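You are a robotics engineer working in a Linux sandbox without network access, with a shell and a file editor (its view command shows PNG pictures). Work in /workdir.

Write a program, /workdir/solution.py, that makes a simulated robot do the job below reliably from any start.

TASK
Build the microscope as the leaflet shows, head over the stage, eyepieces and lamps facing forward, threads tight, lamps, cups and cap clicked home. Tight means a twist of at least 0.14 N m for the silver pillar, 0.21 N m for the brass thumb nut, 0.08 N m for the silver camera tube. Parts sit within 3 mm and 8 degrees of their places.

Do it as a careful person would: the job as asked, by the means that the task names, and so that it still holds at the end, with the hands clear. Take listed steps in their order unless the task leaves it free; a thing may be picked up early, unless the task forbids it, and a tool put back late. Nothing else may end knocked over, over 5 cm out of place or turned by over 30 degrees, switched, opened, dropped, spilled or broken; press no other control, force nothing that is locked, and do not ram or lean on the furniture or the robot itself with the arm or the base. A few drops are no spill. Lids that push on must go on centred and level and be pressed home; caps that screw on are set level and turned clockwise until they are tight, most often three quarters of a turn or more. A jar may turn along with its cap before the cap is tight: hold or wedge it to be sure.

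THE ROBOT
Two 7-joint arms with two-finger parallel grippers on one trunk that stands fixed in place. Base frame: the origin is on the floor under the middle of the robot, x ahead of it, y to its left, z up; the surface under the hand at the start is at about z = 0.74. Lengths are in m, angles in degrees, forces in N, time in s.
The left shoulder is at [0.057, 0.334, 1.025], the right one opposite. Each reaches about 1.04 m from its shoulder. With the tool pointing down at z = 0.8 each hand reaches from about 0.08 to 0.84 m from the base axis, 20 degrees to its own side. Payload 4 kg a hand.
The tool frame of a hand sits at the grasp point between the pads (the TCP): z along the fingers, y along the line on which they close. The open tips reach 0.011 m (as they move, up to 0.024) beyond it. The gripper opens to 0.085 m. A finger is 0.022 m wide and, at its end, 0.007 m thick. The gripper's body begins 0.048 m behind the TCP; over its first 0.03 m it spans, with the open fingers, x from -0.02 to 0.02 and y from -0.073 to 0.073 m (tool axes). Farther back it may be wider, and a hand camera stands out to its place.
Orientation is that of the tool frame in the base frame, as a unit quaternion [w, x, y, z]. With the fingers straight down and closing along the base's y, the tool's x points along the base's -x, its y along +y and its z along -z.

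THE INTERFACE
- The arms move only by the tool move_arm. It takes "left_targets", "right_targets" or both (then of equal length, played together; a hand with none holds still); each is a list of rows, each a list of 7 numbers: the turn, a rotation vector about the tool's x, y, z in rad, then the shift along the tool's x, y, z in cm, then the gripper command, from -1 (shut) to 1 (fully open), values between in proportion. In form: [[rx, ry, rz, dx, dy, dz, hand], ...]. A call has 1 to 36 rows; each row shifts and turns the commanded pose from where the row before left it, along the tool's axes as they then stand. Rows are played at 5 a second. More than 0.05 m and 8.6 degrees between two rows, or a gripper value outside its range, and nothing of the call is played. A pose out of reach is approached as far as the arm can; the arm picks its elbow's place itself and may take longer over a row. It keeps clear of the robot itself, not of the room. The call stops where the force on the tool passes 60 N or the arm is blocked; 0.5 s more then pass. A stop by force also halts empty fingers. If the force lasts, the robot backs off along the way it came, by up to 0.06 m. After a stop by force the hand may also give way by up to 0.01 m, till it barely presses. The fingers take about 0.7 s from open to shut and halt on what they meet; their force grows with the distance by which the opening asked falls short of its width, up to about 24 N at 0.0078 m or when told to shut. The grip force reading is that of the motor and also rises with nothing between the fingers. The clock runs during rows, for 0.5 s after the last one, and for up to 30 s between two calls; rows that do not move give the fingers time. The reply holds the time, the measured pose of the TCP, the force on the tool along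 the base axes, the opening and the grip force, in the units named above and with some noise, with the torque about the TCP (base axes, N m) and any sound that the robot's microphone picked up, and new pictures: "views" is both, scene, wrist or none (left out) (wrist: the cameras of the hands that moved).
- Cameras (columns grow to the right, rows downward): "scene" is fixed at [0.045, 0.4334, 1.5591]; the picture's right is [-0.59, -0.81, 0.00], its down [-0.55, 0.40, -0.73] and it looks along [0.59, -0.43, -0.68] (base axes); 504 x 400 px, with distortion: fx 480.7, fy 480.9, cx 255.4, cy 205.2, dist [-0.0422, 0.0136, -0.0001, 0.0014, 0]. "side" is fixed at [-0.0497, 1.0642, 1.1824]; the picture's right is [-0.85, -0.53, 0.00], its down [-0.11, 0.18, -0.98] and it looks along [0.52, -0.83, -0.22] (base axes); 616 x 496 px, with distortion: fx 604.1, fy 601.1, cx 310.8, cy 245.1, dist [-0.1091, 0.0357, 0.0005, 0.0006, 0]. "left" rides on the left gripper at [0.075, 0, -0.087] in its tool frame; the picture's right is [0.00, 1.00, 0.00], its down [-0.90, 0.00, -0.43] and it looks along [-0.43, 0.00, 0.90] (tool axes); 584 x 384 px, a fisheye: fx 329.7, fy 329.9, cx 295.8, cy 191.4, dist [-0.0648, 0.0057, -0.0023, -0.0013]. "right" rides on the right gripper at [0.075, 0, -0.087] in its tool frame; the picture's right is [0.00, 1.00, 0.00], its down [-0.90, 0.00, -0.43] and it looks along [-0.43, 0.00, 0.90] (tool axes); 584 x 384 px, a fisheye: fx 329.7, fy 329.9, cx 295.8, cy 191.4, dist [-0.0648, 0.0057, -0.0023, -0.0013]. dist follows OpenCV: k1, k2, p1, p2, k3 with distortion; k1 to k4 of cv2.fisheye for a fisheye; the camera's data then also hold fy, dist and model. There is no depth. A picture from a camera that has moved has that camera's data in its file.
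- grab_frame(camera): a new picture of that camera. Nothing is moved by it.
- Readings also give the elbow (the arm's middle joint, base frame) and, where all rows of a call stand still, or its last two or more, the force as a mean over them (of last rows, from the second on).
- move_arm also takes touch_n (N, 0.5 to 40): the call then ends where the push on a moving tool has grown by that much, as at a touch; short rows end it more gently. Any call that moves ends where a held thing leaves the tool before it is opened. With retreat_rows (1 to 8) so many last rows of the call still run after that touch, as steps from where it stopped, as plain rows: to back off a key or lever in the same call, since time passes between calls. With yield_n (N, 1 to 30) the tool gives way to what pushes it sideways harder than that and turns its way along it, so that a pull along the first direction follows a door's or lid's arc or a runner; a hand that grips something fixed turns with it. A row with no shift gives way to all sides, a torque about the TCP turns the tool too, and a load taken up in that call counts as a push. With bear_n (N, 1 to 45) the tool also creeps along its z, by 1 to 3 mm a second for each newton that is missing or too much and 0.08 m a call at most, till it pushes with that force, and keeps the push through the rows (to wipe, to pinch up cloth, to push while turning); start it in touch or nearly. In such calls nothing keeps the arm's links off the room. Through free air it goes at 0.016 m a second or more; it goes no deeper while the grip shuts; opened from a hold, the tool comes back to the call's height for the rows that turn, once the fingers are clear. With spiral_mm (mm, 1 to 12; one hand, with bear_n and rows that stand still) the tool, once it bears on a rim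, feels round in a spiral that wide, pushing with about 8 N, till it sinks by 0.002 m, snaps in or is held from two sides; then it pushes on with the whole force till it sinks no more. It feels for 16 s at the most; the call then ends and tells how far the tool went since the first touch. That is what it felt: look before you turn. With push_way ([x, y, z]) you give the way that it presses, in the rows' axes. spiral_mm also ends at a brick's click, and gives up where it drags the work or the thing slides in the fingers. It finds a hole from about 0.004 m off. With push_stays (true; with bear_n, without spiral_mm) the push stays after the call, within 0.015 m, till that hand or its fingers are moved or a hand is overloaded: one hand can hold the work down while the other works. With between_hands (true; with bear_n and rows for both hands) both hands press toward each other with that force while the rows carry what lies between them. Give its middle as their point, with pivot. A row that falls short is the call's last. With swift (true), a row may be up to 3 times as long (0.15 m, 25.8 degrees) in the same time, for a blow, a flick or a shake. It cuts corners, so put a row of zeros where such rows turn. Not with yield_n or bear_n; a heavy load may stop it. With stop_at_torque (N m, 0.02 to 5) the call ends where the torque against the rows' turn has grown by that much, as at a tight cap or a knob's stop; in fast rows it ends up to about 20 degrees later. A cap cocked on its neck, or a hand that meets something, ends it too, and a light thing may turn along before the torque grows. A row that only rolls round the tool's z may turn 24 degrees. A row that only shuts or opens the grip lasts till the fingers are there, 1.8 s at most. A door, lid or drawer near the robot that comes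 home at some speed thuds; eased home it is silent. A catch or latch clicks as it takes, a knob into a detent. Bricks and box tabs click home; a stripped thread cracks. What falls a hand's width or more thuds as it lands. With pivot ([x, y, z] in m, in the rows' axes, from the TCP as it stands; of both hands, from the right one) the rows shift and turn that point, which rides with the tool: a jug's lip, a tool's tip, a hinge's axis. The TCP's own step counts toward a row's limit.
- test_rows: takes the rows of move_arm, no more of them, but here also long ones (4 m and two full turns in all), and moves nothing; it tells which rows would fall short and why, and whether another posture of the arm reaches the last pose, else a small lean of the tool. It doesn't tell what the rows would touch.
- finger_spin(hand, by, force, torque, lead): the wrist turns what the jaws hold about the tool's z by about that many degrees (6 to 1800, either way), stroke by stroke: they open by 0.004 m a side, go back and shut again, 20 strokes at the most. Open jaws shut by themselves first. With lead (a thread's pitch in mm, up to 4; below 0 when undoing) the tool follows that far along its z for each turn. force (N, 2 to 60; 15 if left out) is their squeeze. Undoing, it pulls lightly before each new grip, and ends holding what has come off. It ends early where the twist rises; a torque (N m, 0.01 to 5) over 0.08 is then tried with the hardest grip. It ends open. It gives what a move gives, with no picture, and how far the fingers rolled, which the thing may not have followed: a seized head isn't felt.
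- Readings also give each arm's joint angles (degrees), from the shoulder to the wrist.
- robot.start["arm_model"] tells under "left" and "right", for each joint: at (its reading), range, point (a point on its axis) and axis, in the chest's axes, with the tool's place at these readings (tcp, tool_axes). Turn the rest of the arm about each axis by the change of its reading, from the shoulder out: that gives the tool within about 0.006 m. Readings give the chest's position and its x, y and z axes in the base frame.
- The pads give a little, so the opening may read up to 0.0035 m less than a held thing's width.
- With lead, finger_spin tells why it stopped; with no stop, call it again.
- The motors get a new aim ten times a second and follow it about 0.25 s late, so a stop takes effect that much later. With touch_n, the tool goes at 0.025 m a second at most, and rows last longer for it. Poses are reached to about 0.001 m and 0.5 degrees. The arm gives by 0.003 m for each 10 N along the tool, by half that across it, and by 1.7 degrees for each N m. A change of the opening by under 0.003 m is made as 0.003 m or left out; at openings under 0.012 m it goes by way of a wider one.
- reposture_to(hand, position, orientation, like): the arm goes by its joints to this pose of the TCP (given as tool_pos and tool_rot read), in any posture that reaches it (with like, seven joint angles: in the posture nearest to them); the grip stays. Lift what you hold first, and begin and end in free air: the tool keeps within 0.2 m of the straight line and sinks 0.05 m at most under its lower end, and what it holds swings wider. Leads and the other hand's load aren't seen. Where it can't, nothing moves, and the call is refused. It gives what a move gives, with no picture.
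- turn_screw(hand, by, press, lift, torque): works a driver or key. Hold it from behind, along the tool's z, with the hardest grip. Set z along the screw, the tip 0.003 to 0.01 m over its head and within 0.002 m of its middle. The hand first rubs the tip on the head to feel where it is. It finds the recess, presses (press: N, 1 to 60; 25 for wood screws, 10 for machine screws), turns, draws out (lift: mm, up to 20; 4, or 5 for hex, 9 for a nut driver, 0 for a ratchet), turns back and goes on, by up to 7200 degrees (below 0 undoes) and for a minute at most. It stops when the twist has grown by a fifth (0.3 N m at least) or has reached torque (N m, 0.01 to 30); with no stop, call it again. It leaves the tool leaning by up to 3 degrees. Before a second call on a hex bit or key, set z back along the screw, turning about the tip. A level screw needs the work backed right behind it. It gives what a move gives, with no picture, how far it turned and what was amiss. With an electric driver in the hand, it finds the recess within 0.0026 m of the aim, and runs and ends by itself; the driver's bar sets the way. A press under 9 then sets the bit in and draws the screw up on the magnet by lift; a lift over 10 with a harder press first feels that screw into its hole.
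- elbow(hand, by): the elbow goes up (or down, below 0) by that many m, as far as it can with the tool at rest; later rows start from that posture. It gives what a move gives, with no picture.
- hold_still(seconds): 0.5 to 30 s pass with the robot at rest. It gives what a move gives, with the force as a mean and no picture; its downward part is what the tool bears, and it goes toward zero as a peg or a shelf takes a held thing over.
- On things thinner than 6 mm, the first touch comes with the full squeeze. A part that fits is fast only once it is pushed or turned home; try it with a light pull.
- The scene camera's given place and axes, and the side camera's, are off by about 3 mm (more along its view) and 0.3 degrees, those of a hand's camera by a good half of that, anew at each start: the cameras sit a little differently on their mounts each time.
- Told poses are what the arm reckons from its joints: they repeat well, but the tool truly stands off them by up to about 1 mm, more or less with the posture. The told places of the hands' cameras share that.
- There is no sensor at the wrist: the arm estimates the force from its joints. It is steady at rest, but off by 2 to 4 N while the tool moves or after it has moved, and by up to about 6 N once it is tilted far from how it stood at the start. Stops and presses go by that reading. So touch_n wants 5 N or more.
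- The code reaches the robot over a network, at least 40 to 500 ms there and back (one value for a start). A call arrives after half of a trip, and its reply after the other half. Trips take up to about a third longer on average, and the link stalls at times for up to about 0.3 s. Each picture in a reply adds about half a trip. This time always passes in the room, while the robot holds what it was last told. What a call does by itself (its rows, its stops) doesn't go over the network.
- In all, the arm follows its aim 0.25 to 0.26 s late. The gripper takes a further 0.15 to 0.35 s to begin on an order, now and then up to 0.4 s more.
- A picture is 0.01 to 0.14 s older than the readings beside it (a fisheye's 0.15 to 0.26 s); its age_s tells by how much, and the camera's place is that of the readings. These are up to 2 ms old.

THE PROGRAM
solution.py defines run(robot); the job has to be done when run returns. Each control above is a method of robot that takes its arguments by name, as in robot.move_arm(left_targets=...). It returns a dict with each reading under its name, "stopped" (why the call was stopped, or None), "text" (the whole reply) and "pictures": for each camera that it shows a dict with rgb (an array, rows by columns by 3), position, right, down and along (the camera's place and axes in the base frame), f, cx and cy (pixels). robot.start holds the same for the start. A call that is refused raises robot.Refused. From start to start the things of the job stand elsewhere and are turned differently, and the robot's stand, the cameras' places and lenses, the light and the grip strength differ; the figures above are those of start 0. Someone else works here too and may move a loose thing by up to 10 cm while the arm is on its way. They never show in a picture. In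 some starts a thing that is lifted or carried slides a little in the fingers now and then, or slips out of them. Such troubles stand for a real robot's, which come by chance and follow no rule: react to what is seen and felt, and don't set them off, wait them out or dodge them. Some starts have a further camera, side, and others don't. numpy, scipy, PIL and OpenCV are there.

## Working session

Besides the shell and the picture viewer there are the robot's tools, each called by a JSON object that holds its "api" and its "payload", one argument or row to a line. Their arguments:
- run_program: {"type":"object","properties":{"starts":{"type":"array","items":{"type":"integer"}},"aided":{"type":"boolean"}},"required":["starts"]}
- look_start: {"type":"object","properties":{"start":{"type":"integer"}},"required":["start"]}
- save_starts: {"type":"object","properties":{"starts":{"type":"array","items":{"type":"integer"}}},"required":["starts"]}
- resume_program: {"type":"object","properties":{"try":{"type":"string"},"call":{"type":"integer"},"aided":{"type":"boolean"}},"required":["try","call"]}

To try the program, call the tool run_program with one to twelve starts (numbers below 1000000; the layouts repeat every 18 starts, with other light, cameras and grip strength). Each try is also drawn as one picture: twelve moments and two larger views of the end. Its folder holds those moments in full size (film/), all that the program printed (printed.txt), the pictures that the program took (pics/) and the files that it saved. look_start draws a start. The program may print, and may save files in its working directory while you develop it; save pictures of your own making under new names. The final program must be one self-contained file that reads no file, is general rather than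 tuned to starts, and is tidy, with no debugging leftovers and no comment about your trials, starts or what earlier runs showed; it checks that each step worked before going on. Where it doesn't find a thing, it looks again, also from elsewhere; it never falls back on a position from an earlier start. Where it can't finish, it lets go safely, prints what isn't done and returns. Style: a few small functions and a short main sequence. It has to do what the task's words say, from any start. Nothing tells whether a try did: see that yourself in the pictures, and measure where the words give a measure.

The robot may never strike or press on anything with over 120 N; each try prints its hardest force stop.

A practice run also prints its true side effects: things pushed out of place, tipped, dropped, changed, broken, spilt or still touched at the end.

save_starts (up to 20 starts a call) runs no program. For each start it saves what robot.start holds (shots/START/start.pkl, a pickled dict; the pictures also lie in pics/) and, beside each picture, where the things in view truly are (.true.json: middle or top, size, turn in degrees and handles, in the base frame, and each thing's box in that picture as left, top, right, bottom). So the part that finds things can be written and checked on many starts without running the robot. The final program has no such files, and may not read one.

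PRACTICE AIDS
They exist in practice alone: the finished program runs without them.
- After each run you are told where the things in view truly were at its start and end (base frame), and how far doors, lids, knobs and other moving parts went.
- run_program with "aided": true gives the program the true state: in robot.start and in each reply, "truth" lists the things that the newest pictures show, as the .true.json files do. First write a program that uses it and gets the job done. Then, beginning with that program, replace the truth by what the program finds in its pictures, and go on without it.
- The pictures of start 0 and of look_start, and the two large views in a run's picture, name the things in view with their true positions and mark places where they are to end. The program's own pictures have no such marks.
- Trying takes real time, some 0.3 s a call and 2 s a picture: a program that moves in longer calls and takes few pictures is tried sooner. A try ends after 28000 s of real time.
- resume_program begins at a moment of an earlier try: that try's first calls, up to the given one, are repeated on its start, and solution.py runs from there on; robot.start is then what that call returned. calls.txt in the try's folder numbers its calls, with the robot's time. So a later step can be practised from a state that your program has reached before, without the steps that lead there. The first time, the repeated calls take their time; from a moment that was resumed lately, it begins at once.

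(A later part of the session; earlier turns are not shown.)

View /workdir/v/a.png

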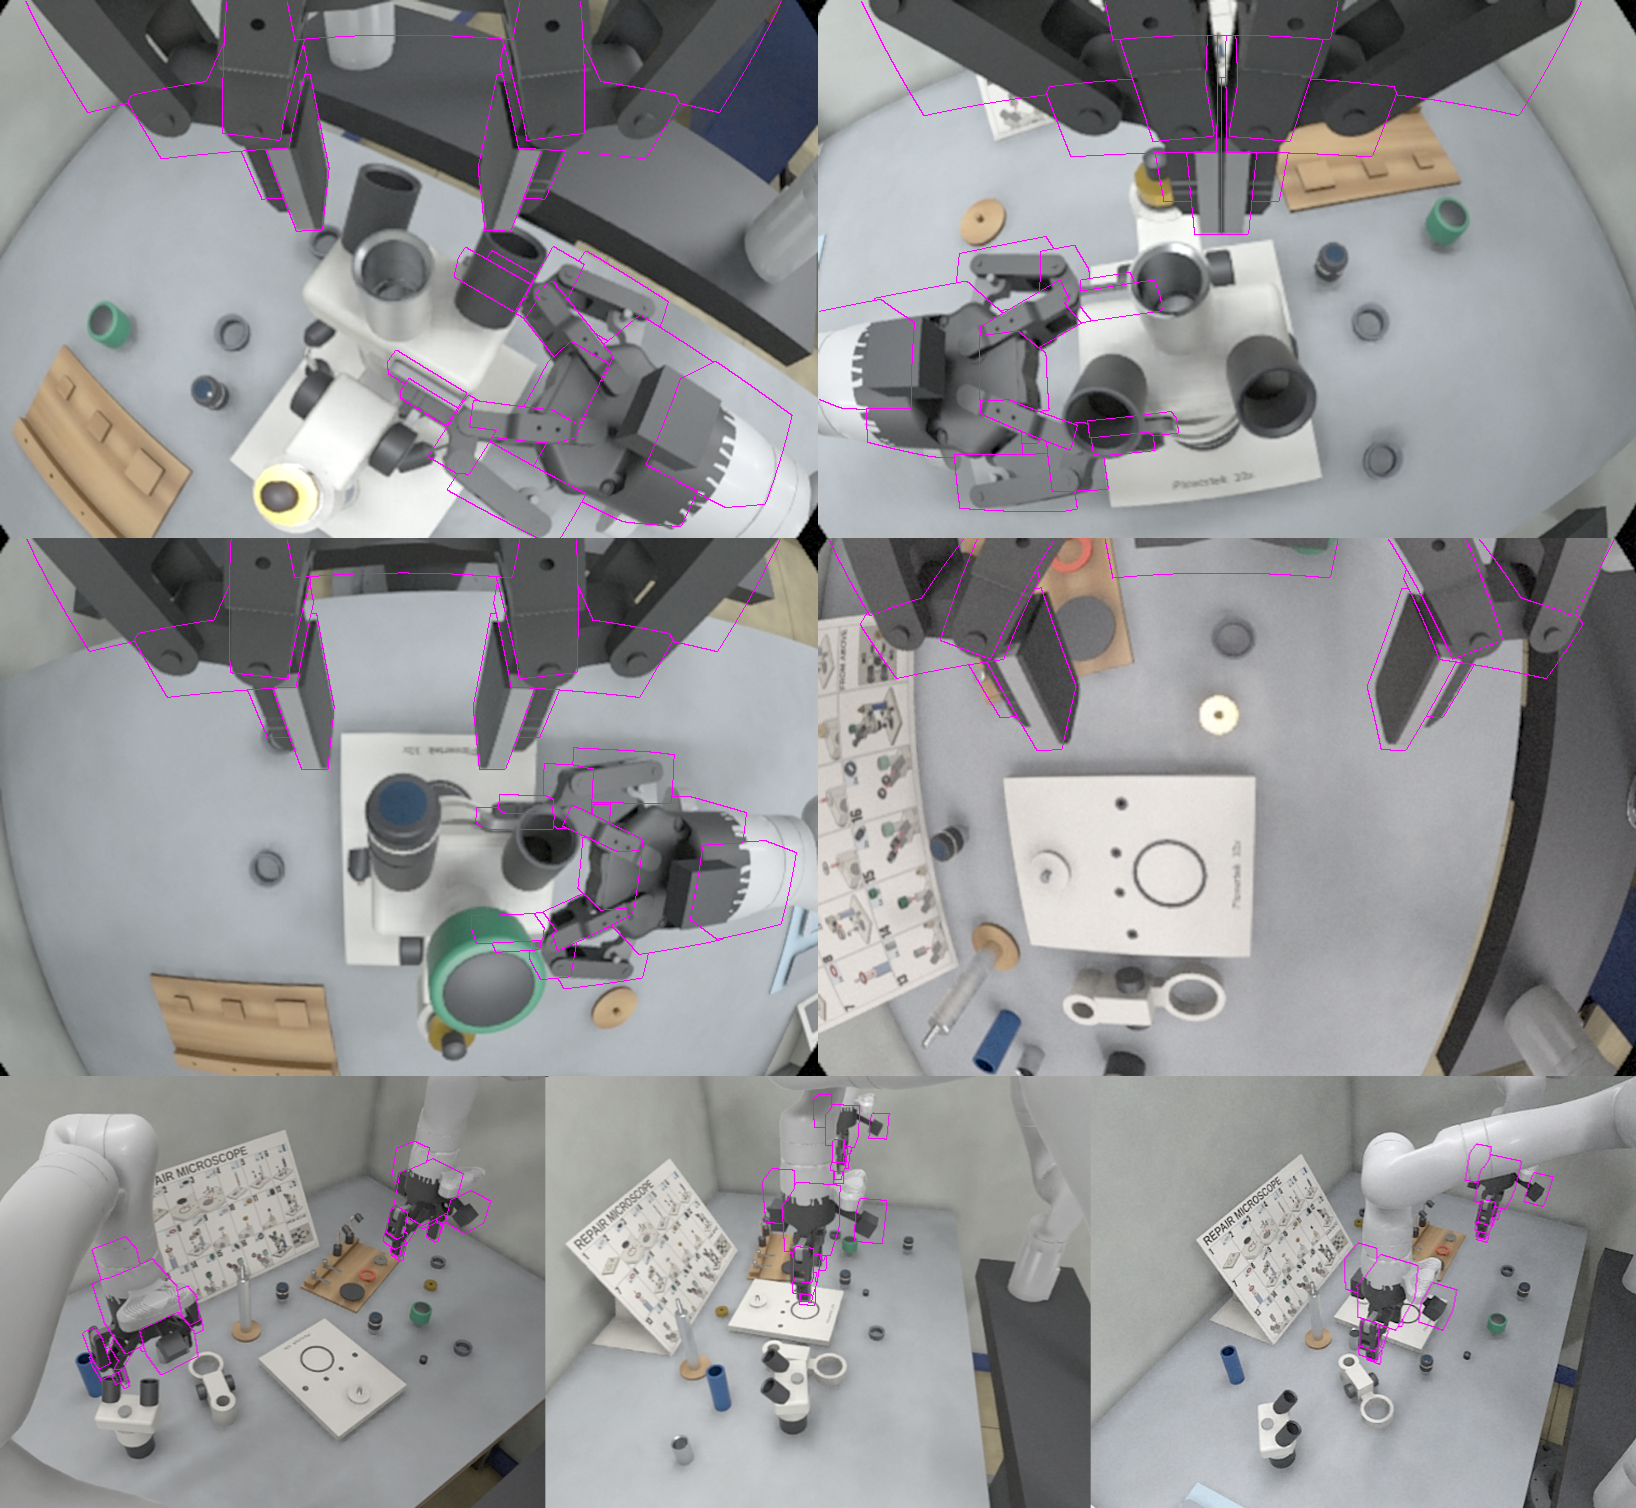

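```bash
cd /workdir; ls; ls src runs; cat src/a_geom.py
```

```text
e1.py
e10.py
e11.py
e12.py
e2.py
e3.py
e4.py
e5.py
e6.py
e7.py
e8.py
e9.py
geo.py
lib0.py
lib1.py
meas.py
mk.sh
mont.py
old_geom.py
pics
runs
shots
solution.py
src
start0
t1.py
t2.py
t3.py
t4.py
t5.py
t6.py
t7.py
t8.py
t9.py
v
runs:
002_start4
003_start4
004_start9
005_start9
006_start9
007_start9
008_start9
009_start2
010_start9
011_start9
012_start9
013_start9
014_start9
015_start9
016_start9
017_start9
018_start9

src:
a_geom.py
b_parts.py
"""Builds the microscope of the leaflet with two arms and their hand cameras.

Every part is a small model made of cylinders and boxes. The same models serve to find the parts in
the pictures, to choose grips and ways that touch nothing, and to check each step afterwards.
"""
import itertools
from dataclasses import dataclass, field

import cv2
import numpy as np
from scipy.spatial.transform import Rotation

MM = 0.001
UP = np.array([0.0, 0.0, 1.0])
TABLE = 0.74


class Trouble(Exception):
    """An action did not work out as it should."""


# ---------------------------------------------------------------- poses (4 x 4 matrices)

def pose(x=0.0, y=0.0, z=0.0, yaw=0.0, pitch=0.0, roll=0.0):
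    T = np.eye(4)
    T[:3, :3] = Rotation.from_euler("ZYX", [yaw, pitch, roll], degrees=True).as_matrix()
    T[:3, 3] = x, y, z
    return T


def at(x=0.0, y=0.0, z=0.0, yaw=0.0, pitch=0.0, roll=0.0):
    """A pose given in mm."""
    return pose(x * MM, y * MM, z * MM, yaw, pitch, roll)


def nudge(v):
    """The pose for a shift v[:3] and a rotation vector v[3:]."""
    T = np.eye(4)
    T[:3, :3] = Rotation.from_rotvec(v[3:]).as_matrix()
    T[:3, 3] = v[:3]
    return T


def turn_of(T):
    return Rotation.from_matrix(T[..., :3, :3]).as_rotvec()


def inv(T):
    return np.linalg.inv(T)


def apply(T, points):
    return np.asarray(points) @ T[:3, :3].T + T[:3, 3]


def shifted(T, by):
    T = T.copy()
    T[..., :3, 3] += by
    return T


def norm(v):
    return np.linalg.norm(v, axis=-1)


def dot(u, v):
    return (u * v).sum(-1)


def unit(v):
    return v / (norm(v)[..., None] + 1e-12)


def wrap(degrees):
    return (degrees + 180.0) % 360.0 - 180.0


def yaw_of(T):
    return float(np.degrees(np.arctan2(T[1, 0], T[0, 0])))


def angle(u, v, about=None):
    """The angle from u to v in degrees, with a sign if an axis is given."""
    across = np.cross(u, v)
    return np.degrees(np.arctan2(norm(across) if about is None else dot(across, about), dot(u, v)))


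def gap(A, B):
    return norm(A[..., :3, 3] - B[..., :3, 3])


# ---------------------------------------------------------------- solids

class Round:
    """A cylinder or cone about z from z0 to z1, perhaps with a bore; sizes in mm."""

    def __init__(self, colour, z0, z1, r0, r1=None, bore=0.0, place=np.eye(4)):
        self.colour, self.place = colour, place
        self.z0, self.z1, self.bore = z0 * MM, z1 * MM, bore * MM
        self.r0, self.r1 = r0 * MM, (r0 if r1 is None else r1) * MM
        self.slope = (self.r1 - self.r0) / (self.z1 - self.z0)
        r = max(self.r0, self.r1)
        self.low, self.high = np.array([-r, -r, self.z0]), np.array([r, r, self.z1])

    def hit(self, eye, rays):
        """How far each ray goes until it meets the solid, and the normal there."""
        depths = []
        for r, k in ((self.r0, self.slope), (self.bore or np.nan, 0.0)):
            s, ds = r + k * (eye[2] - self.z0), k * rays[:, 2]
            a = rays[:, 0] ** 2 + rays[:, 1] ** 2 - ds ** 2
            b = rays[:, :2] @ eye[:2] - s * ds
            root = np.sqrt(b * b - a * (eye[:2] @ eye[:2] - s * s))
            for t in ((-b - root) / a, (-b + root) / a):
                z = eye[2] + t * rays[:, 2]
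                depths.append(np.where((z >= self.z0) & (z <= self.z1) & (t > 0), t, np.inf))
        for z, r in ((self.z0, self.r0), (self.z1, self.r1)):
            t = (z - eye[2]) / rays[:, 2]
            out = np.hypot(eye[0] + t * rays[:, 0], eye[1] + t * rays[:, 1])
            depths.append(np.where((out <= r) & (out >= self.bore) & (t > 0), t, np.inf))
        depth, face = np.min(depths, 0), np.argmin(depths, 0)
        outward = unit((eye + depth[:, None] * rays) * [1, 1, 0])
        normal = outward * np.array([1, 1, -1, -1, 0, 0])[face, None]
        normal[:, 2] = np.array([-self.slope, -self.slope, 0, 0, -1, 1])[face]
        return depth, unit(normal)

    def edges(self, eye, step):
        """Points on the rims and on the outline as seen from the eye, with their tangents."""
        found = []
        for z, r in ((self.z0, self.r0), (self.z1, self.r1), (self.z0, self.bore), (self.z1, self.bore)):
            if r > 0:
                a = np.linspace(0, 2 * np.pi, max(12, int(2 * np.pi * r / step)), endpoint=False)
                found.append(np.c_[r * np.cos(a), r * np.sin(a), 0 * a + z, -np.sin(a), np.cos(a), 0 * a])
        c = (self.r0 + self.slope * (eye[2] - self.z0)) / (np.hypot(eye[0], eye[1]) + 1e-9)
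        if abs(c) < 1:
            for a in np.arctan2(eye[1], eye[0]) + np.array([-1, 1]) * np.arccos(c):
                ends = np.outer([self.r0, self.r1], [np.cos(a), np.sin(a), 0]) + np.outer([self.z0, self.z1], UP)
                found.append(line(*ends, step))
        return np.vstack(found)

    def distance(self, p):
        """How far points are from the solid, a narrow bore counted as filled."""
        r = np.hypot(p[..., 0], p[..., 1])
        out = np.maximum(r - self.high[0], self.bore - r if self.bore > 0.02 else -1.0)
        return outside(np.stack([out, np.maximum(self.z0 - p[..., 2], p[..., 2] - self.z1)], -1))


class Box:
    """A box between the given bounds, in mm."""

    def __init__(self, colour, xs, ys, zs, place=np.eye(4)):
        self.colour, self.place = colour, place
        self.low, self.high = np.sort(np.array([xs, ys, zs], float)).T * MM

    def hit(self, eye, rays):
        a, b = (self.low - eye) / rays, (self.high - eye) / rays
        enter, leave = np.minimum(a, b), np.maximum(a, b).min(1)
        t = enter.max(1)
        return np.where((t < leave) & (t > 0), t, np.inf), -np.sign(rays) * np.eye(3)[enter.argmax(1)]

    def edges(self, eye, step):
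        found = []
        for corner in np.array(list(np.ndindex(2, 2, 2))):
            start = np.where(corner, self.high, self.low)
            found += [line(start, np.where(np.arange(3) == axis, self.high, start), step)
                      for axis in np.flatnonzero(corner == 0)]
        return np.vstack(found)

    def distance(self, p):
        return outside(np.maximum(self.low - p, p - self.high))


def outside(excess):
    return norm(np.maximum(excess, 0)) + np.minimum(excess.max(-1), 0)


def line(a, b, step):
    n = max(1, int(norm(b - a) / step))
    return np.c_[a + np.outer((np.arange(n) + 0.5) / n, b - a), np.tile(unit(b - a), (n, 1))]


def placed(solids, T):
    """A scene: solids, each with its pose in the robot's base frame."""
    return [(solid, T @ solid.place) for solid in solids]


def ball(solid, T):
    return apply(T, (solid.low + solid.high) / 2), norm(solid.high - solid.low) / 2


def cast(scene, eye, rays):
    """For each ray the depth, the index of the solid that it meets (-1 for none) and the normal there."""
    depth, which, normal = np.full(len(rays), np.inf), np.full(len(rays), -1), np.zeros((len(rays), 3))
    with np.errstate(all="ignore"):
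        for k, (solid, T) in enumerate(scene):
            centre, radius = ball(solid, T)
            offset = centre - eye
            near = np.flatnonzero(offset @ offset - np.maximum(rays @ offset, 0) ** 2 < radius ** 2)
            if len(near):
                t, n = solid.hit((eye - T[:3, 3]) @ T[:3, :3], rays[near] @ T[:3, :3])
                nearer = t < depth[near]
                near = near[nearer]
                depth[near], which[near], normal[near] = t[nearer], k, n[nearer] @ T[:3, :3].T
    return depth, which, normal


def clearance(scene, points, radii=0.0, enough=0.03):
    """For each set of points (sets x points x 3) its distance from the scene, up to `enough`."""
    radii = np.broadcast_to(radii, points.shape[1])
    least = np.full(len(points), enough)
    middle = points.mean(1)
    spread = (norm(points - middle[:, None]) + radii).max(1)
    for solid, T in scene:
        back = inv(T)
        near = np.flatnonzero(solid.distance(apply(back, middle)) - spread < least)
        if len(near):
            least[near] = np.minimum(least[near], (solid.distance(apply(back, points[near])) - radii).min(1))
    return least


def skin(solids, step=0.008):
    """Points on the edges and walls of solids."""
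    eyes = [np.array([np.cos(a), np.sin(a), 0.0]) for a in np.radians([0, 45, 90, 135])]
    points = np.vstack([apply(s.place, s.edges(eye, step)[:, :3]) for s in solids for eye in eyes])
    return points[np.unique(np.round(points / (0.6 * step)), axis=0, return_index=True)[1]]
```

```bash
cd /workdir; cat src/b_parts.py
```

```text
# ---------------------------------------------------------------- the things (mm; x is forward, z up)

# Colours as they compare with the table top; the last figure tells how much a surface shines.
GREY, WHITE, PAPER = (1.0, 1.0, 1.0, 0), (1.7, 1.62, 1.48, 0), (1.5, 1.42, 1.3, 0)
BLACK, RUBBER, LENS = (0.42, 0.41, 0.41, 0), (0.66, 0.65, 0.67, 0), (0.2, 0.3, 0.45, 0)
WOOD, RED = (1.35, 0.88, 0.48, 0), (1.7, 0.5, 0.33, 0)
BLUE, GREEN = (0.28, 0.55, 1.0, 0), (0.36, 0.95, 0.62, 0)
STEEL, BRASS = (0.95, 0.92, 0.87, 1), (0.88, 0.64, 0.15, 1)
UNKNOWN = (np.nan,) * 4

BOTH = (-1, 1)
LAMP_HEAD = at(12.7, 0, 84.6, pitch=-54.3)
EYE_TUBES = [at(35, 32 * side, 147, pitch=35) for side in BOTH]

SHAPES = {
    "base": [Box(WHITE, (-115, 115), (-90, 90), (6, 22)), Round(WHITE, 22, 30, 21, place=at(-75)),
             Round(STEEL, 30, 43, 4.5, place=at(-75)), Round(BLACK, 22, 24, 34, bore=29.6, place=at(40)),
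             *[Round(BLACK, 22, 22.2, 6, place=at(0, 66 * side)) for side in BOTH],
             *[Round(BLACK, 22, 22.2, 5.25, place=at(-8, 20 * side)) for side in BOTH]],
    "tray": [Box(WOOD, (-115, 35), (-115, 115), (0, 8)), Box(WOOD, (-108, -82), (-110, 110), (8, 24))],
    "foot": [Round(WOOD, 0, 8, 32), Round(WOOD, 8, 16, 4)],
    "leaflet": [Box(PAPER, (0, 3), (-210, 210), (0, 297), place=at(pitch=30))],
    "plate": [Round(BLACK, 0, 6, 29)],
    "clip": [Round(STEEL, -13, 0, 2.5), Round(STEEL, 0, 15.3, 4.8), Round(STEEL, 15.3, 22, 6.4),
             Box(STEEL, (4, 46), (-4, 4), (5.6, 6.6))],
    "pillar": [Round(STEEL, 0, 148, 12.5), Round(STEEL, 148, 178, 4)],
    "lamp": [Round(STEEL, -10, 0, 3), Round(BLACK, 0, 26, 11), Round(BLACK, 26, 32.5, 11, 3.3),
             Round(STEEL, 32.5, 75, 3), Round(BLACK, -16.5, 0, 8.8, place=LAMP_HEAD),
             Round(BLACK, 0, 5.7, 8.8, 5, place=LAMP_HEAD)],
    "sleeve": [Round(BLUE, 0, 95, 17, bore=12.9)],
    "ring": [Round(RED, 0, 4, 20, bore=12.9)],
    "focus arm": [Round(WHITE, 0, 50, 22, bore=12.8), Box(WHITE, (15, 72), (-18.5, 18.5), (1, 48)),
                  Box(WHITE, (72, 83), (-12, 12), (2, 20)), Round(WHITE, 0, 22, 34.5, bore=26, place=at(115)),
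                  *[Round(BLACK, 18.5, 35, 15, place=at(52, 0, 25, roll=90 * side)) for side in BOTH]],
    "washer": [Round(STEEL, 0, 3, 17, bore=4.3)],
    "nut": [Round(BRASS, 0, 3, 9), Round(BRASS, 3, 14, 15.8, bore=4)],
    "cap": [Round(BLACK, 0, 13, 7.9), Round(BLACK, 13, 16, 7.9, 5)],
    "head": [Round(BLACK, 0, 50, 24), Round(WHITE, 50, 90, 31), Box(WHITE, (-28, 28), (-48, 48), (90, 118)),
             Round(STEEL, 118, 126, 11, place=at(-11)),
             *[Round(BLACK, -44, 0, 15, bore=11.8, place=mouth) for mouth in EYE_TUBES]],
    "tube": [Round(STEEL, 0, 48, 14.5, bore=11.8)],
    "camera": [Round(STEEL, 0, 19, 11.3), Round(GREEN, 19, 23, 14, 21.8), Round(GREEN, 23, 52, 21.8),
               Round(BLACK, 52, 52.2, 17)],
    "eyepiece": [Round(STEEL, 0, 20, 11.5), Round(BLACK, 20, 35, 14.3), Round(WHITE, 35, 37, 14.4),
                 Round(BLACK, 37, 44, 14.3), Round(BLACK, 44, 50, 13), Round(LENS, 50, 50.2, 9)],
    "cup": [Round(RUBBER, 0, 9.5, 16.3, bore=13.3), Round(RUBBER, 9.5, 15.7, 17.5, 18.7, bore=14)],
}
ON_TRAY = [("plate", at(0, -75, 16)), ("ring", at(0, 0, 16)), ("washer", at(0, 70, 16)),
           ("clip", at(-95, -90, 24)), ("clip", at(-95, -40, 24)),
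           ("lamp", at(-95, 20, 24)), ("lamp", at(-95, 80, 24))]


def finger_reach(width):
    """How far the finger tips stand beyond the TCP at an opening."""
    return 0.0245 - 0.0575 + np.sqrt(0.0575 ** 2 - (width / 2 - 0.0057) ** 2)


def hand_shape(width):
    """The gripper at an opening, in the tool frame."""
    inner, tip = width / 2 / MM, finger_reach(width) / MM
    solids = [Box(UNKNOWN, (-19, 19), (-16, 16), (-70, -48)), Box(UNKNOWN, (-32, 32), (-40, 40), (-140, -72)),
              Box(UNKNOWN, (62, 100), (-24, 24), (-130, -89)), Box(UNKNOWN, (-62, -30), (-22, 22), (-165, -105))]
    for s in BOTH:
        lean = np.degrees(np.arcsin((inner - 5.7) / 57.5))
        solids += [Box(UNKNOWN, (-11, 11), (s * inner, s * (inner + 7.5)), (tip - 38, tip)),
                   Box(UNKNOWN, (-8, 8), (s * (inner + 7), s * (inner + 15)), (tip - 38, tip - 12)),
                   Box(UNKNOWN, (-14, 14), (s * (inner + 1), s * (inner + 32)), (tip - 58, tip - 39)),
                   Box(UNKNOWN, (-15, 15), (-6, 6), (0, 58), place=at(0, s * 13.2, -77.8, roll=-s * lean)),
                   Box(UNKNOWN, (-12, 12), (s * (inner + 14), s * (inner / 5 + 64)), (-92, tip - 56))]
    return solids
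```

```bash
cd /workdir; cat t8.py t9.py geo.py lib1.py mk.sh mont.py
```

```text
import sys; 
from old_geom import *
exec(open('lib1.py').read())
import geo,re,ast
s=geo.start(2)
class K:
    def __init__(k,s,hand):
        m=s['arm_model'][hand]; C=np.eye(4); C[:3,:3]=np.array(s['chest axes']).T; C[:3,3]=s['chest position']
        k.q0=np.radians(m['at']); k.p=apply(C,m['point']); k.a=unit(np.array(m['axis'])@C[:3,:3].T); k.rng=np.radians(m['range'])
        k.T=np.eye(4); k.T[:3,:3]=Rotation.from_matrix(C[:3,:3]@np.array(m['tool_axes']).T).as_matrix(); k.T[:3,3]=apply(C,m['tcp'])
    def fk(k,q):
        Rs=Rotation.from_rotvec(k.a*(q-k.q0)[:,None]).as_matrix(); R=np.eye(3); t=np.zeros(3); P=[];A=[]
        for i in range(7):
            P.append(R@k.p[i]+t); A.append(R@k.a[i]); t=t+R@(k.p[i]-Rs[i]@k.p[i]); R=R@Rs[i]
        M=np.eye(4); M[:3,:3]=R; M[:3,3]=t
        return M@k.T,np.array(P),np.array(A)
    def step(k,q,G,w):
        for it in range(3):
            T,P,A=k.fk(q); e=np.r_[G[:3,3]-T[:3,3],Rotation.from_matrix(G[:3,:3]@T[:3,:3].T).as_rotvec()]
            J=np.vstack([np.cross(A,T[:3,3]-P).T,A.T])
            q=q+w*(J.T@np.linalg.solve((J*w)@J.T+1e-6*np.eye(6),e))
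        return q
    def path(k,q,G,w):
        T=k.fk(q)[0]; rv=Rotation.from_matrix(T[:3,:3].T@G[:3,:3]).as_rotvec()
        for u in np.linspace(0,1,21)[1:]:
            X=T@nudge(np.r_[0,0,0,rv*u]); X[:3,3]=T[:3,3]*(1-u)+G[:3,3]*u; q=k.step(q,X,w)
        return q
if __name__=='__main__':
  for hand in ('right','left'):
    k=K(s,hand); q=k.q0
    for l in open('runs/009_start2/printed.txt'):
        m=re.match(hand[0]+r' (\(.*?\)|elbow \S+|start) (\[.*?\]) (\[.*?\])',l)
        if not m: continue
        qt=np.radians(ast.literal_eval(m[2]))
        if m[1][0]=='(' and 'stopped' not in l:
            G=tool(*ast.literal_eval(m[1])); qp=k.path(q,G,np.ones(7))
            print(hand[0],m[1],np.round(np.degrees(qp-qt)),np.round(1000*(k.fk(qp)[1][3]-ast.literal_eval(m[3]))), round(1000*gap(k.fk(qt)[0],G),1))
        q=qt
import geo,cv2,glob
exec(open('src/a_geom.py').read()+open('src/b_parts.py').read())
print([round(1000*finger_reach(w/1000),1) for w in (0,10,30,44,60,70,85)])
def draw(c,scene,k=2,crop=None):
    im=cv2.resize(np.ascontiguousarray(c['rgb'][:,:,::-1]),None,fx=k,fy=k,interpolation=cv2.INTER_CUBIC); im=(255*(im/255.)**0.6).astype(np.uint8)
    H,W=im.shape[:2]; u,v=np.meshgrid((np.arange(W)+.5)/k-.5,(np.arange(H)+.5)/k-.5)
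    d,w,n=cast(scene,np.array(c['position']),geo.rays(c,np.c_[u.ravel(),v.ravel()])); w=w.reshape(H,W)
    im[:-1,:-1][(w[1:,:-1]!=w[:-1,:-1])|(w[:-1,1:]!=w[:-1,:-1])]=(255,0,255)
    return im
def tool_of(c):
    T=np.eye(4); T[:3,:3]=np.array([c['right'],c['down'],c['along']]).T; T[:3,3]=c['position']
    C=np.eye(4); s,co=0.4306,0.9025; C[:3,:3]=np.array([[0,1,0],[-co,0,-s],[-s,0,co]]).T; C[:3,3]=[.075,0,-.087]
    return T@inv(C)
if __name__=='__main__':
    L=tool_of(geo.load('runs/013_start9/pics/487_left'))
    ims=[]
    for f,w in (('013_start9/pics/490_right',.045),('013_start9/pics/520_right',0.0),('014_start9/pics/564_right',.042)):
        c=geo.load('runs/'+f); ims.append(cv2.rotate(draw(c,placed(hand_shape(.056),L)+placed(hand_shape(w),tool_of(c)),1.4),cv2.ROTATE_180))
    c=geo.load('runs/009_start2/pics/033_right'); ims.append(cv2.rotate(draw(c,placed(hand_shape(.085),tool_of(c)),1.4),cv2.ROTATE_180))
    top=np.vstack([np.hstack(ims[:2]),np.hstack(ims[2:])])
    ims=[]
    for i in (0,7,13):
        s=geo.start(i); sc=[]
        for h in ('left','right'): sc+=placed(hand_shape(.085),tool_of(s['pictures'][h]))
        ims.append(draw(s['pictures']['scene'],sc,1.08))
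    b=np.hstack(ims); b=cv2.resize(b,(top.shape[1],b.shape[0])); cv2.imwrite('v/a.png',np.vstack([top,b]))
import numpy as np, cv2, json, pickle
def rays(cam, uv):
    uv=np.asarray(uv,float).reshape(-1,1,2)
    K=np.array([[cam['f'],0,cam['cx']],[0,cam['fy'],cam['cy']],[0,0,1]])
    d=np.array(cam['dist'],float)
    if cam['model']=='fisheye': n=cv2.fisheye.undistortPoints(uv,K,d)
    else: n=cv2.undistortPoints(uv,K,d)
    n=n.reshape(-1,2)
    A=np.array([cam['right'],cam['down'],cam['along']])
    r=np.c_[n,np.ones(len(n))]@A
    return r/np.linalg.norm(r,axis=1,keepdims=True)
def project(cam,P):
    P=np.asarray(P,float).reshape(-1,3)
    A=np.array([cam['right'],cam['down'],cam['along']])
    q=(P-np.array(cam['position']))@A.T
    d=cam['dist']
    if cam['model']=='fisheye':
        r=np.hypot(q[:,0],q[:,1])+1e-12; t=np.arctan2(r,q[:,2]); t2=t*t
        s=t*(1+t2*(d[0]+t2*(d[1]+t2*(d[2]+t2*d[3]))))/r
        x,y=q[:,0]*s,q[:,1]*s
    else:
        a,b=q[:,0]/q[:,2],q[:,1]/q[:,2]; r2=a*a+b*b; k=1+r2*(d[0]+r2*(d[1]+r2*d[4]))
        x=a*k+2*d[2]*a*b+d[3]*(r2+2*a*a); y=b*k+d[2]*(r2+2*b*b)+2*d[3]*a*b
    return np.c_[cam['f']*x+cam['cx'],cam['fy']*y+cam['cy']]
def onplane(cam,uv,z):
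    r=rays(cam,uv); p=np.array(cam['position'])
    return p+r*((z-p[2])/r[:,2])[:,None]
def tri(obs):
    A=np.zeros((3,3)); b=np.zeros(3)
    for cam,uv in obs:
        r=rays(cam,uv)[0]; M=np.eye(3)-np.outer(r,r); A+=M; b+=M@np.array(cam['position'])
    return np.linalg.solve(A,b)
def load(path):
    path=path.replace('.png','').replace('.json','')
    c=json.load(open(path+'.json')); c['rgb']=cv2.imread(path+'.png')[:,:,::-1].copy(); return c
def start(i): return pickle.load(open(f'/workdir/shots/{i}/start.pkl','rb'))
DOWN=pose(0,0,0,0,180,0)
def tool(p,yaw=0,tilt=0,flip=0):
    T=pose(0,0,0,yaw)@pose(0,0,0,0,-tilt)@pose(0,0,0,flip)@DOWN; T[:3,3]=p; return T
def grip_for(w): return float(np.clip(2*w/0.085-1,-1,1))
class Arm:
    def __init__(s,robot,hand):
        s.robot,s.hand=robot,hand; s.take(robot.start); s.g=1.0 if s.width>0.08 else -1.0
    def take(s,r):
        s.r=r; q=r[s.hand+'_tool_rot']; s.T=np.eye(4); s.T[:3,:3]=Rotation.from_quat([q[1],q[2],q[3],q[0]]).as_matrix(); s.T[:3,3]=r[s.hand+'_tool_pos']
        s.width=r[s.hand+'_gripper_width']; s.F=np.array(r[s.hand+'_contact_force']); s.p=s.T[:3,3].copy()
    def rows(s,T,step=0.04,ang=8.0,n=1):
        rv=Rotation.from_matrix(s.T[:3,:3].T@T[:3,:3]).as_rotvec(); d=T[:3,3]-s.p
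        n=int(max(n,np.ceil(np.linalg.norm(d)/step),np.ceil(np.degrees(np.linalg.norm(rv))/ang)))
        out=[]; Rk=s.T[:3,:3]
        for k in range(n):
            out.append([*map(float,rv/n),*map(float,100*Rk.T@d/n),s.g]); Rk=Rk@Rotation.from_rotvec(rv/n).as_matrix()
        return out
    def say(s,tag,T=None):
        r=s.r; h=s.hand
        extra=[l for l in r['text'].split('\n') if not l.startswith(('left_','right_','clock','chest')) and 'joints allow' not in l]
        extra=[l.replace("the force on the tool changed by as much as was asked; the commanded pose now lies on the row's line, as far along as the tool got",'touch') for l in extra]
        e='' if T is None else 'err %s %s'%(np.round(1000*(s.p-T[:3,3]),1),np.round(np.degrees(Rotation.from_matrix(s.T[:3,:3]@T[:3,:3].T).as_rotvec()),1))
        print(h[0],tag,'t',r['clock'],'p',np.round(1000*s.p,1),e,'F',r[h+'_contact_force'],'M',r[h+'_torque'],'w',round(1000*s.width,1),r[h+'_finger_force'],extra or '')
    def play(s,rows,**kw):
        while rows:
            r=s.robot.move_arm(**{s.hand+'_targets':rows[:36]},**kw); rows=rows[36:]; s.take(r)
            if r['stopped']: break
        return r
    def go(s,T,step=0.04,n=1,still=1,tag=None,**kw):
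        r=s.play(s.rows(T,step,n=n)+[[0]*6+[s.g]]*still,**kw)
        if tag or r['stopped']: s.say(tag,T)
        return r
    def exact(s,T,tag=None,**kw):
        s.go(T,**kw)
        for k in range(3):
            if gap(s.T,T)<0.0003: break
            s.go(T)
        if tag: s.say(tag,T)
    def by(s,d,**kw): return s.go(shifted(s.T,d),**kw)
    def grip(s,w,tag=None):
        s.g=grip_for(w); s.play([[0]*6+[s.g]])
        if tag: s.say(tag)
    def look(s): return s.robot.grab_frame(camera=s.hand)
    def J(s): print(s.hand,s.r[s.hand+'_joint angles'],s.r[s.hand+'_elbow'])

def tip(w): return float(np.interp(w,np.array([0,10,30,44,60,70,85])*MM,np.array([23.8,24.2,23.5,22,18.9,16.1,10.7])*MM))
def truth(robot,name):
    r=robot.grab_frame(camera='scene')
    print('TRUTH',[(t['centre'],t['yaw'],t['tilt']) for t in r.get('truth',[]) if name in t['name']])
def pick(A,T,pre,up=0.06,back=0.06):
    A.g=grip_for(pre); A.go(T@pose(0,0,-back)); A.go(T@pose(0,0,-0.01),step=0.02); A.exact(T,step=0.005); A.grip(0,'grip'); T=A.T.copy(); A.by([0,0,0.02],step=0.005,still=0); A.by([0,0,up],step=0.02,tag='lifted'); return T
def insert(A,T,way,depth,f=8,spiral=4,touch=6,slack=0.0015):
    way=np.array(way,float)
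    A.go(shifted(T,-way*(depth+0.015)),step=0.03); A.exact(shifted(T,-way*(depth+0.003)),step=0.005,tag='hover')
    A.go(shifted(T,way*0.003),step=0.002,still=0,touch_n=touch,tag='in')
    left=(T[:3,3]-A.p)@way; print('   left',round(1000*left,1))
    if left>slack and spiral:
        A.play([[0]*6+[A.g]]*5,bear_n=f,spiral_mm=spiral,push_way=list(map(float,A.T[:3,:3].T@way))); A.say('spiral',T)
        left=(T[:3,3]-A.p)@way; print('   left',round(1000*left,1))
def release(A,w,back=0.06):
    A.grip(w); A.go(A.T@pose(0,0,-back),step=0.02)
B=pose(.4754,-.0385,TABLE,175.27); TR=pose(.6586,-.2794,TABLE,180)
def P(T,x,y,z): return apply(T,np.array([x,y,z])*MM)
def press(A,way,forces,rows=6):
    for f in forces:
        A.play([[0]*6+[A.g]]*rows,bear_n=f,push_way=list(map(float,A.T[:3,:3].T@np.array(way,float)))) if False else A.play([[0]*6+[A.g]]*rows,bear_n=f)
        A.say('press %g'%f)
def push(A,way,dist,forces):
    for f in forces:
        A.go(shifted(A.T,np.array(way)*dist),step=0.001,still=0,touch_n=f,tag='push %g'%f)
B=pose(.4753,-.0361,TABLE,176.9)
def over(A,G,z=1.06):
    A.go(shifted(A.T,[0,0,max(0,z-A.p[2])])); A.go(shifted(G,[0,0,z-G[2,3]]))
#!/bin/bash
cat old_geom.py lib1.py $1 > solution.py
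import sys,glob,cv2,numpy as np
def montage(fs,out,cols=3,k=1.0,rot=True,crop=None):
    ims=[]
    for f in fs:
        im=cv2.imread(f)
        if rot and ('left' in f or 'right' in f): im=cv2.rotate(im,cv2.ROTATE_180)
        if crop: im=im[crop[1]:crop[3],crop[0]:crop[2]]
        im=cv2.resize(im,None,fx=k,fy=k,interpolation=cv2.INTER_CUBIC)
        if ims: im=cv2.resize(im,ims[0].shape[1::-1])
        cv2.putText(im,f.split('/')[-1][:-4],(4,14),0,0.5,(0,255,255),1); ims.append(im)
    while len(ims)%cols: ims.append(ims[0]*0)
    cv2.imwrite(out,np.vstack([np.hstack(ims[i:i+cols]) for i in range(0,len(ims),cols)]))
if __name__=='__main__':
    d=glob.glob(f'runs/{int(sys.argv[1]):03d}_*')[0]
    fs=[f for f in sorted(glob.glob(d+'/pics/*.png')) if '/000_' not in f]
    a,b=int(sys.argv[2]),int(sys.argv[3])
    print(len(fs))
    montage(fs[a:b],sys.argv[4] if len(sys.argv)>4 else 'v/a.png',k=float(sys.argv[5]) if len(sys.argv)>5 else 1.0,cols=int(sys.argv[6]) if len(sys.argv)>6 else 3)
```

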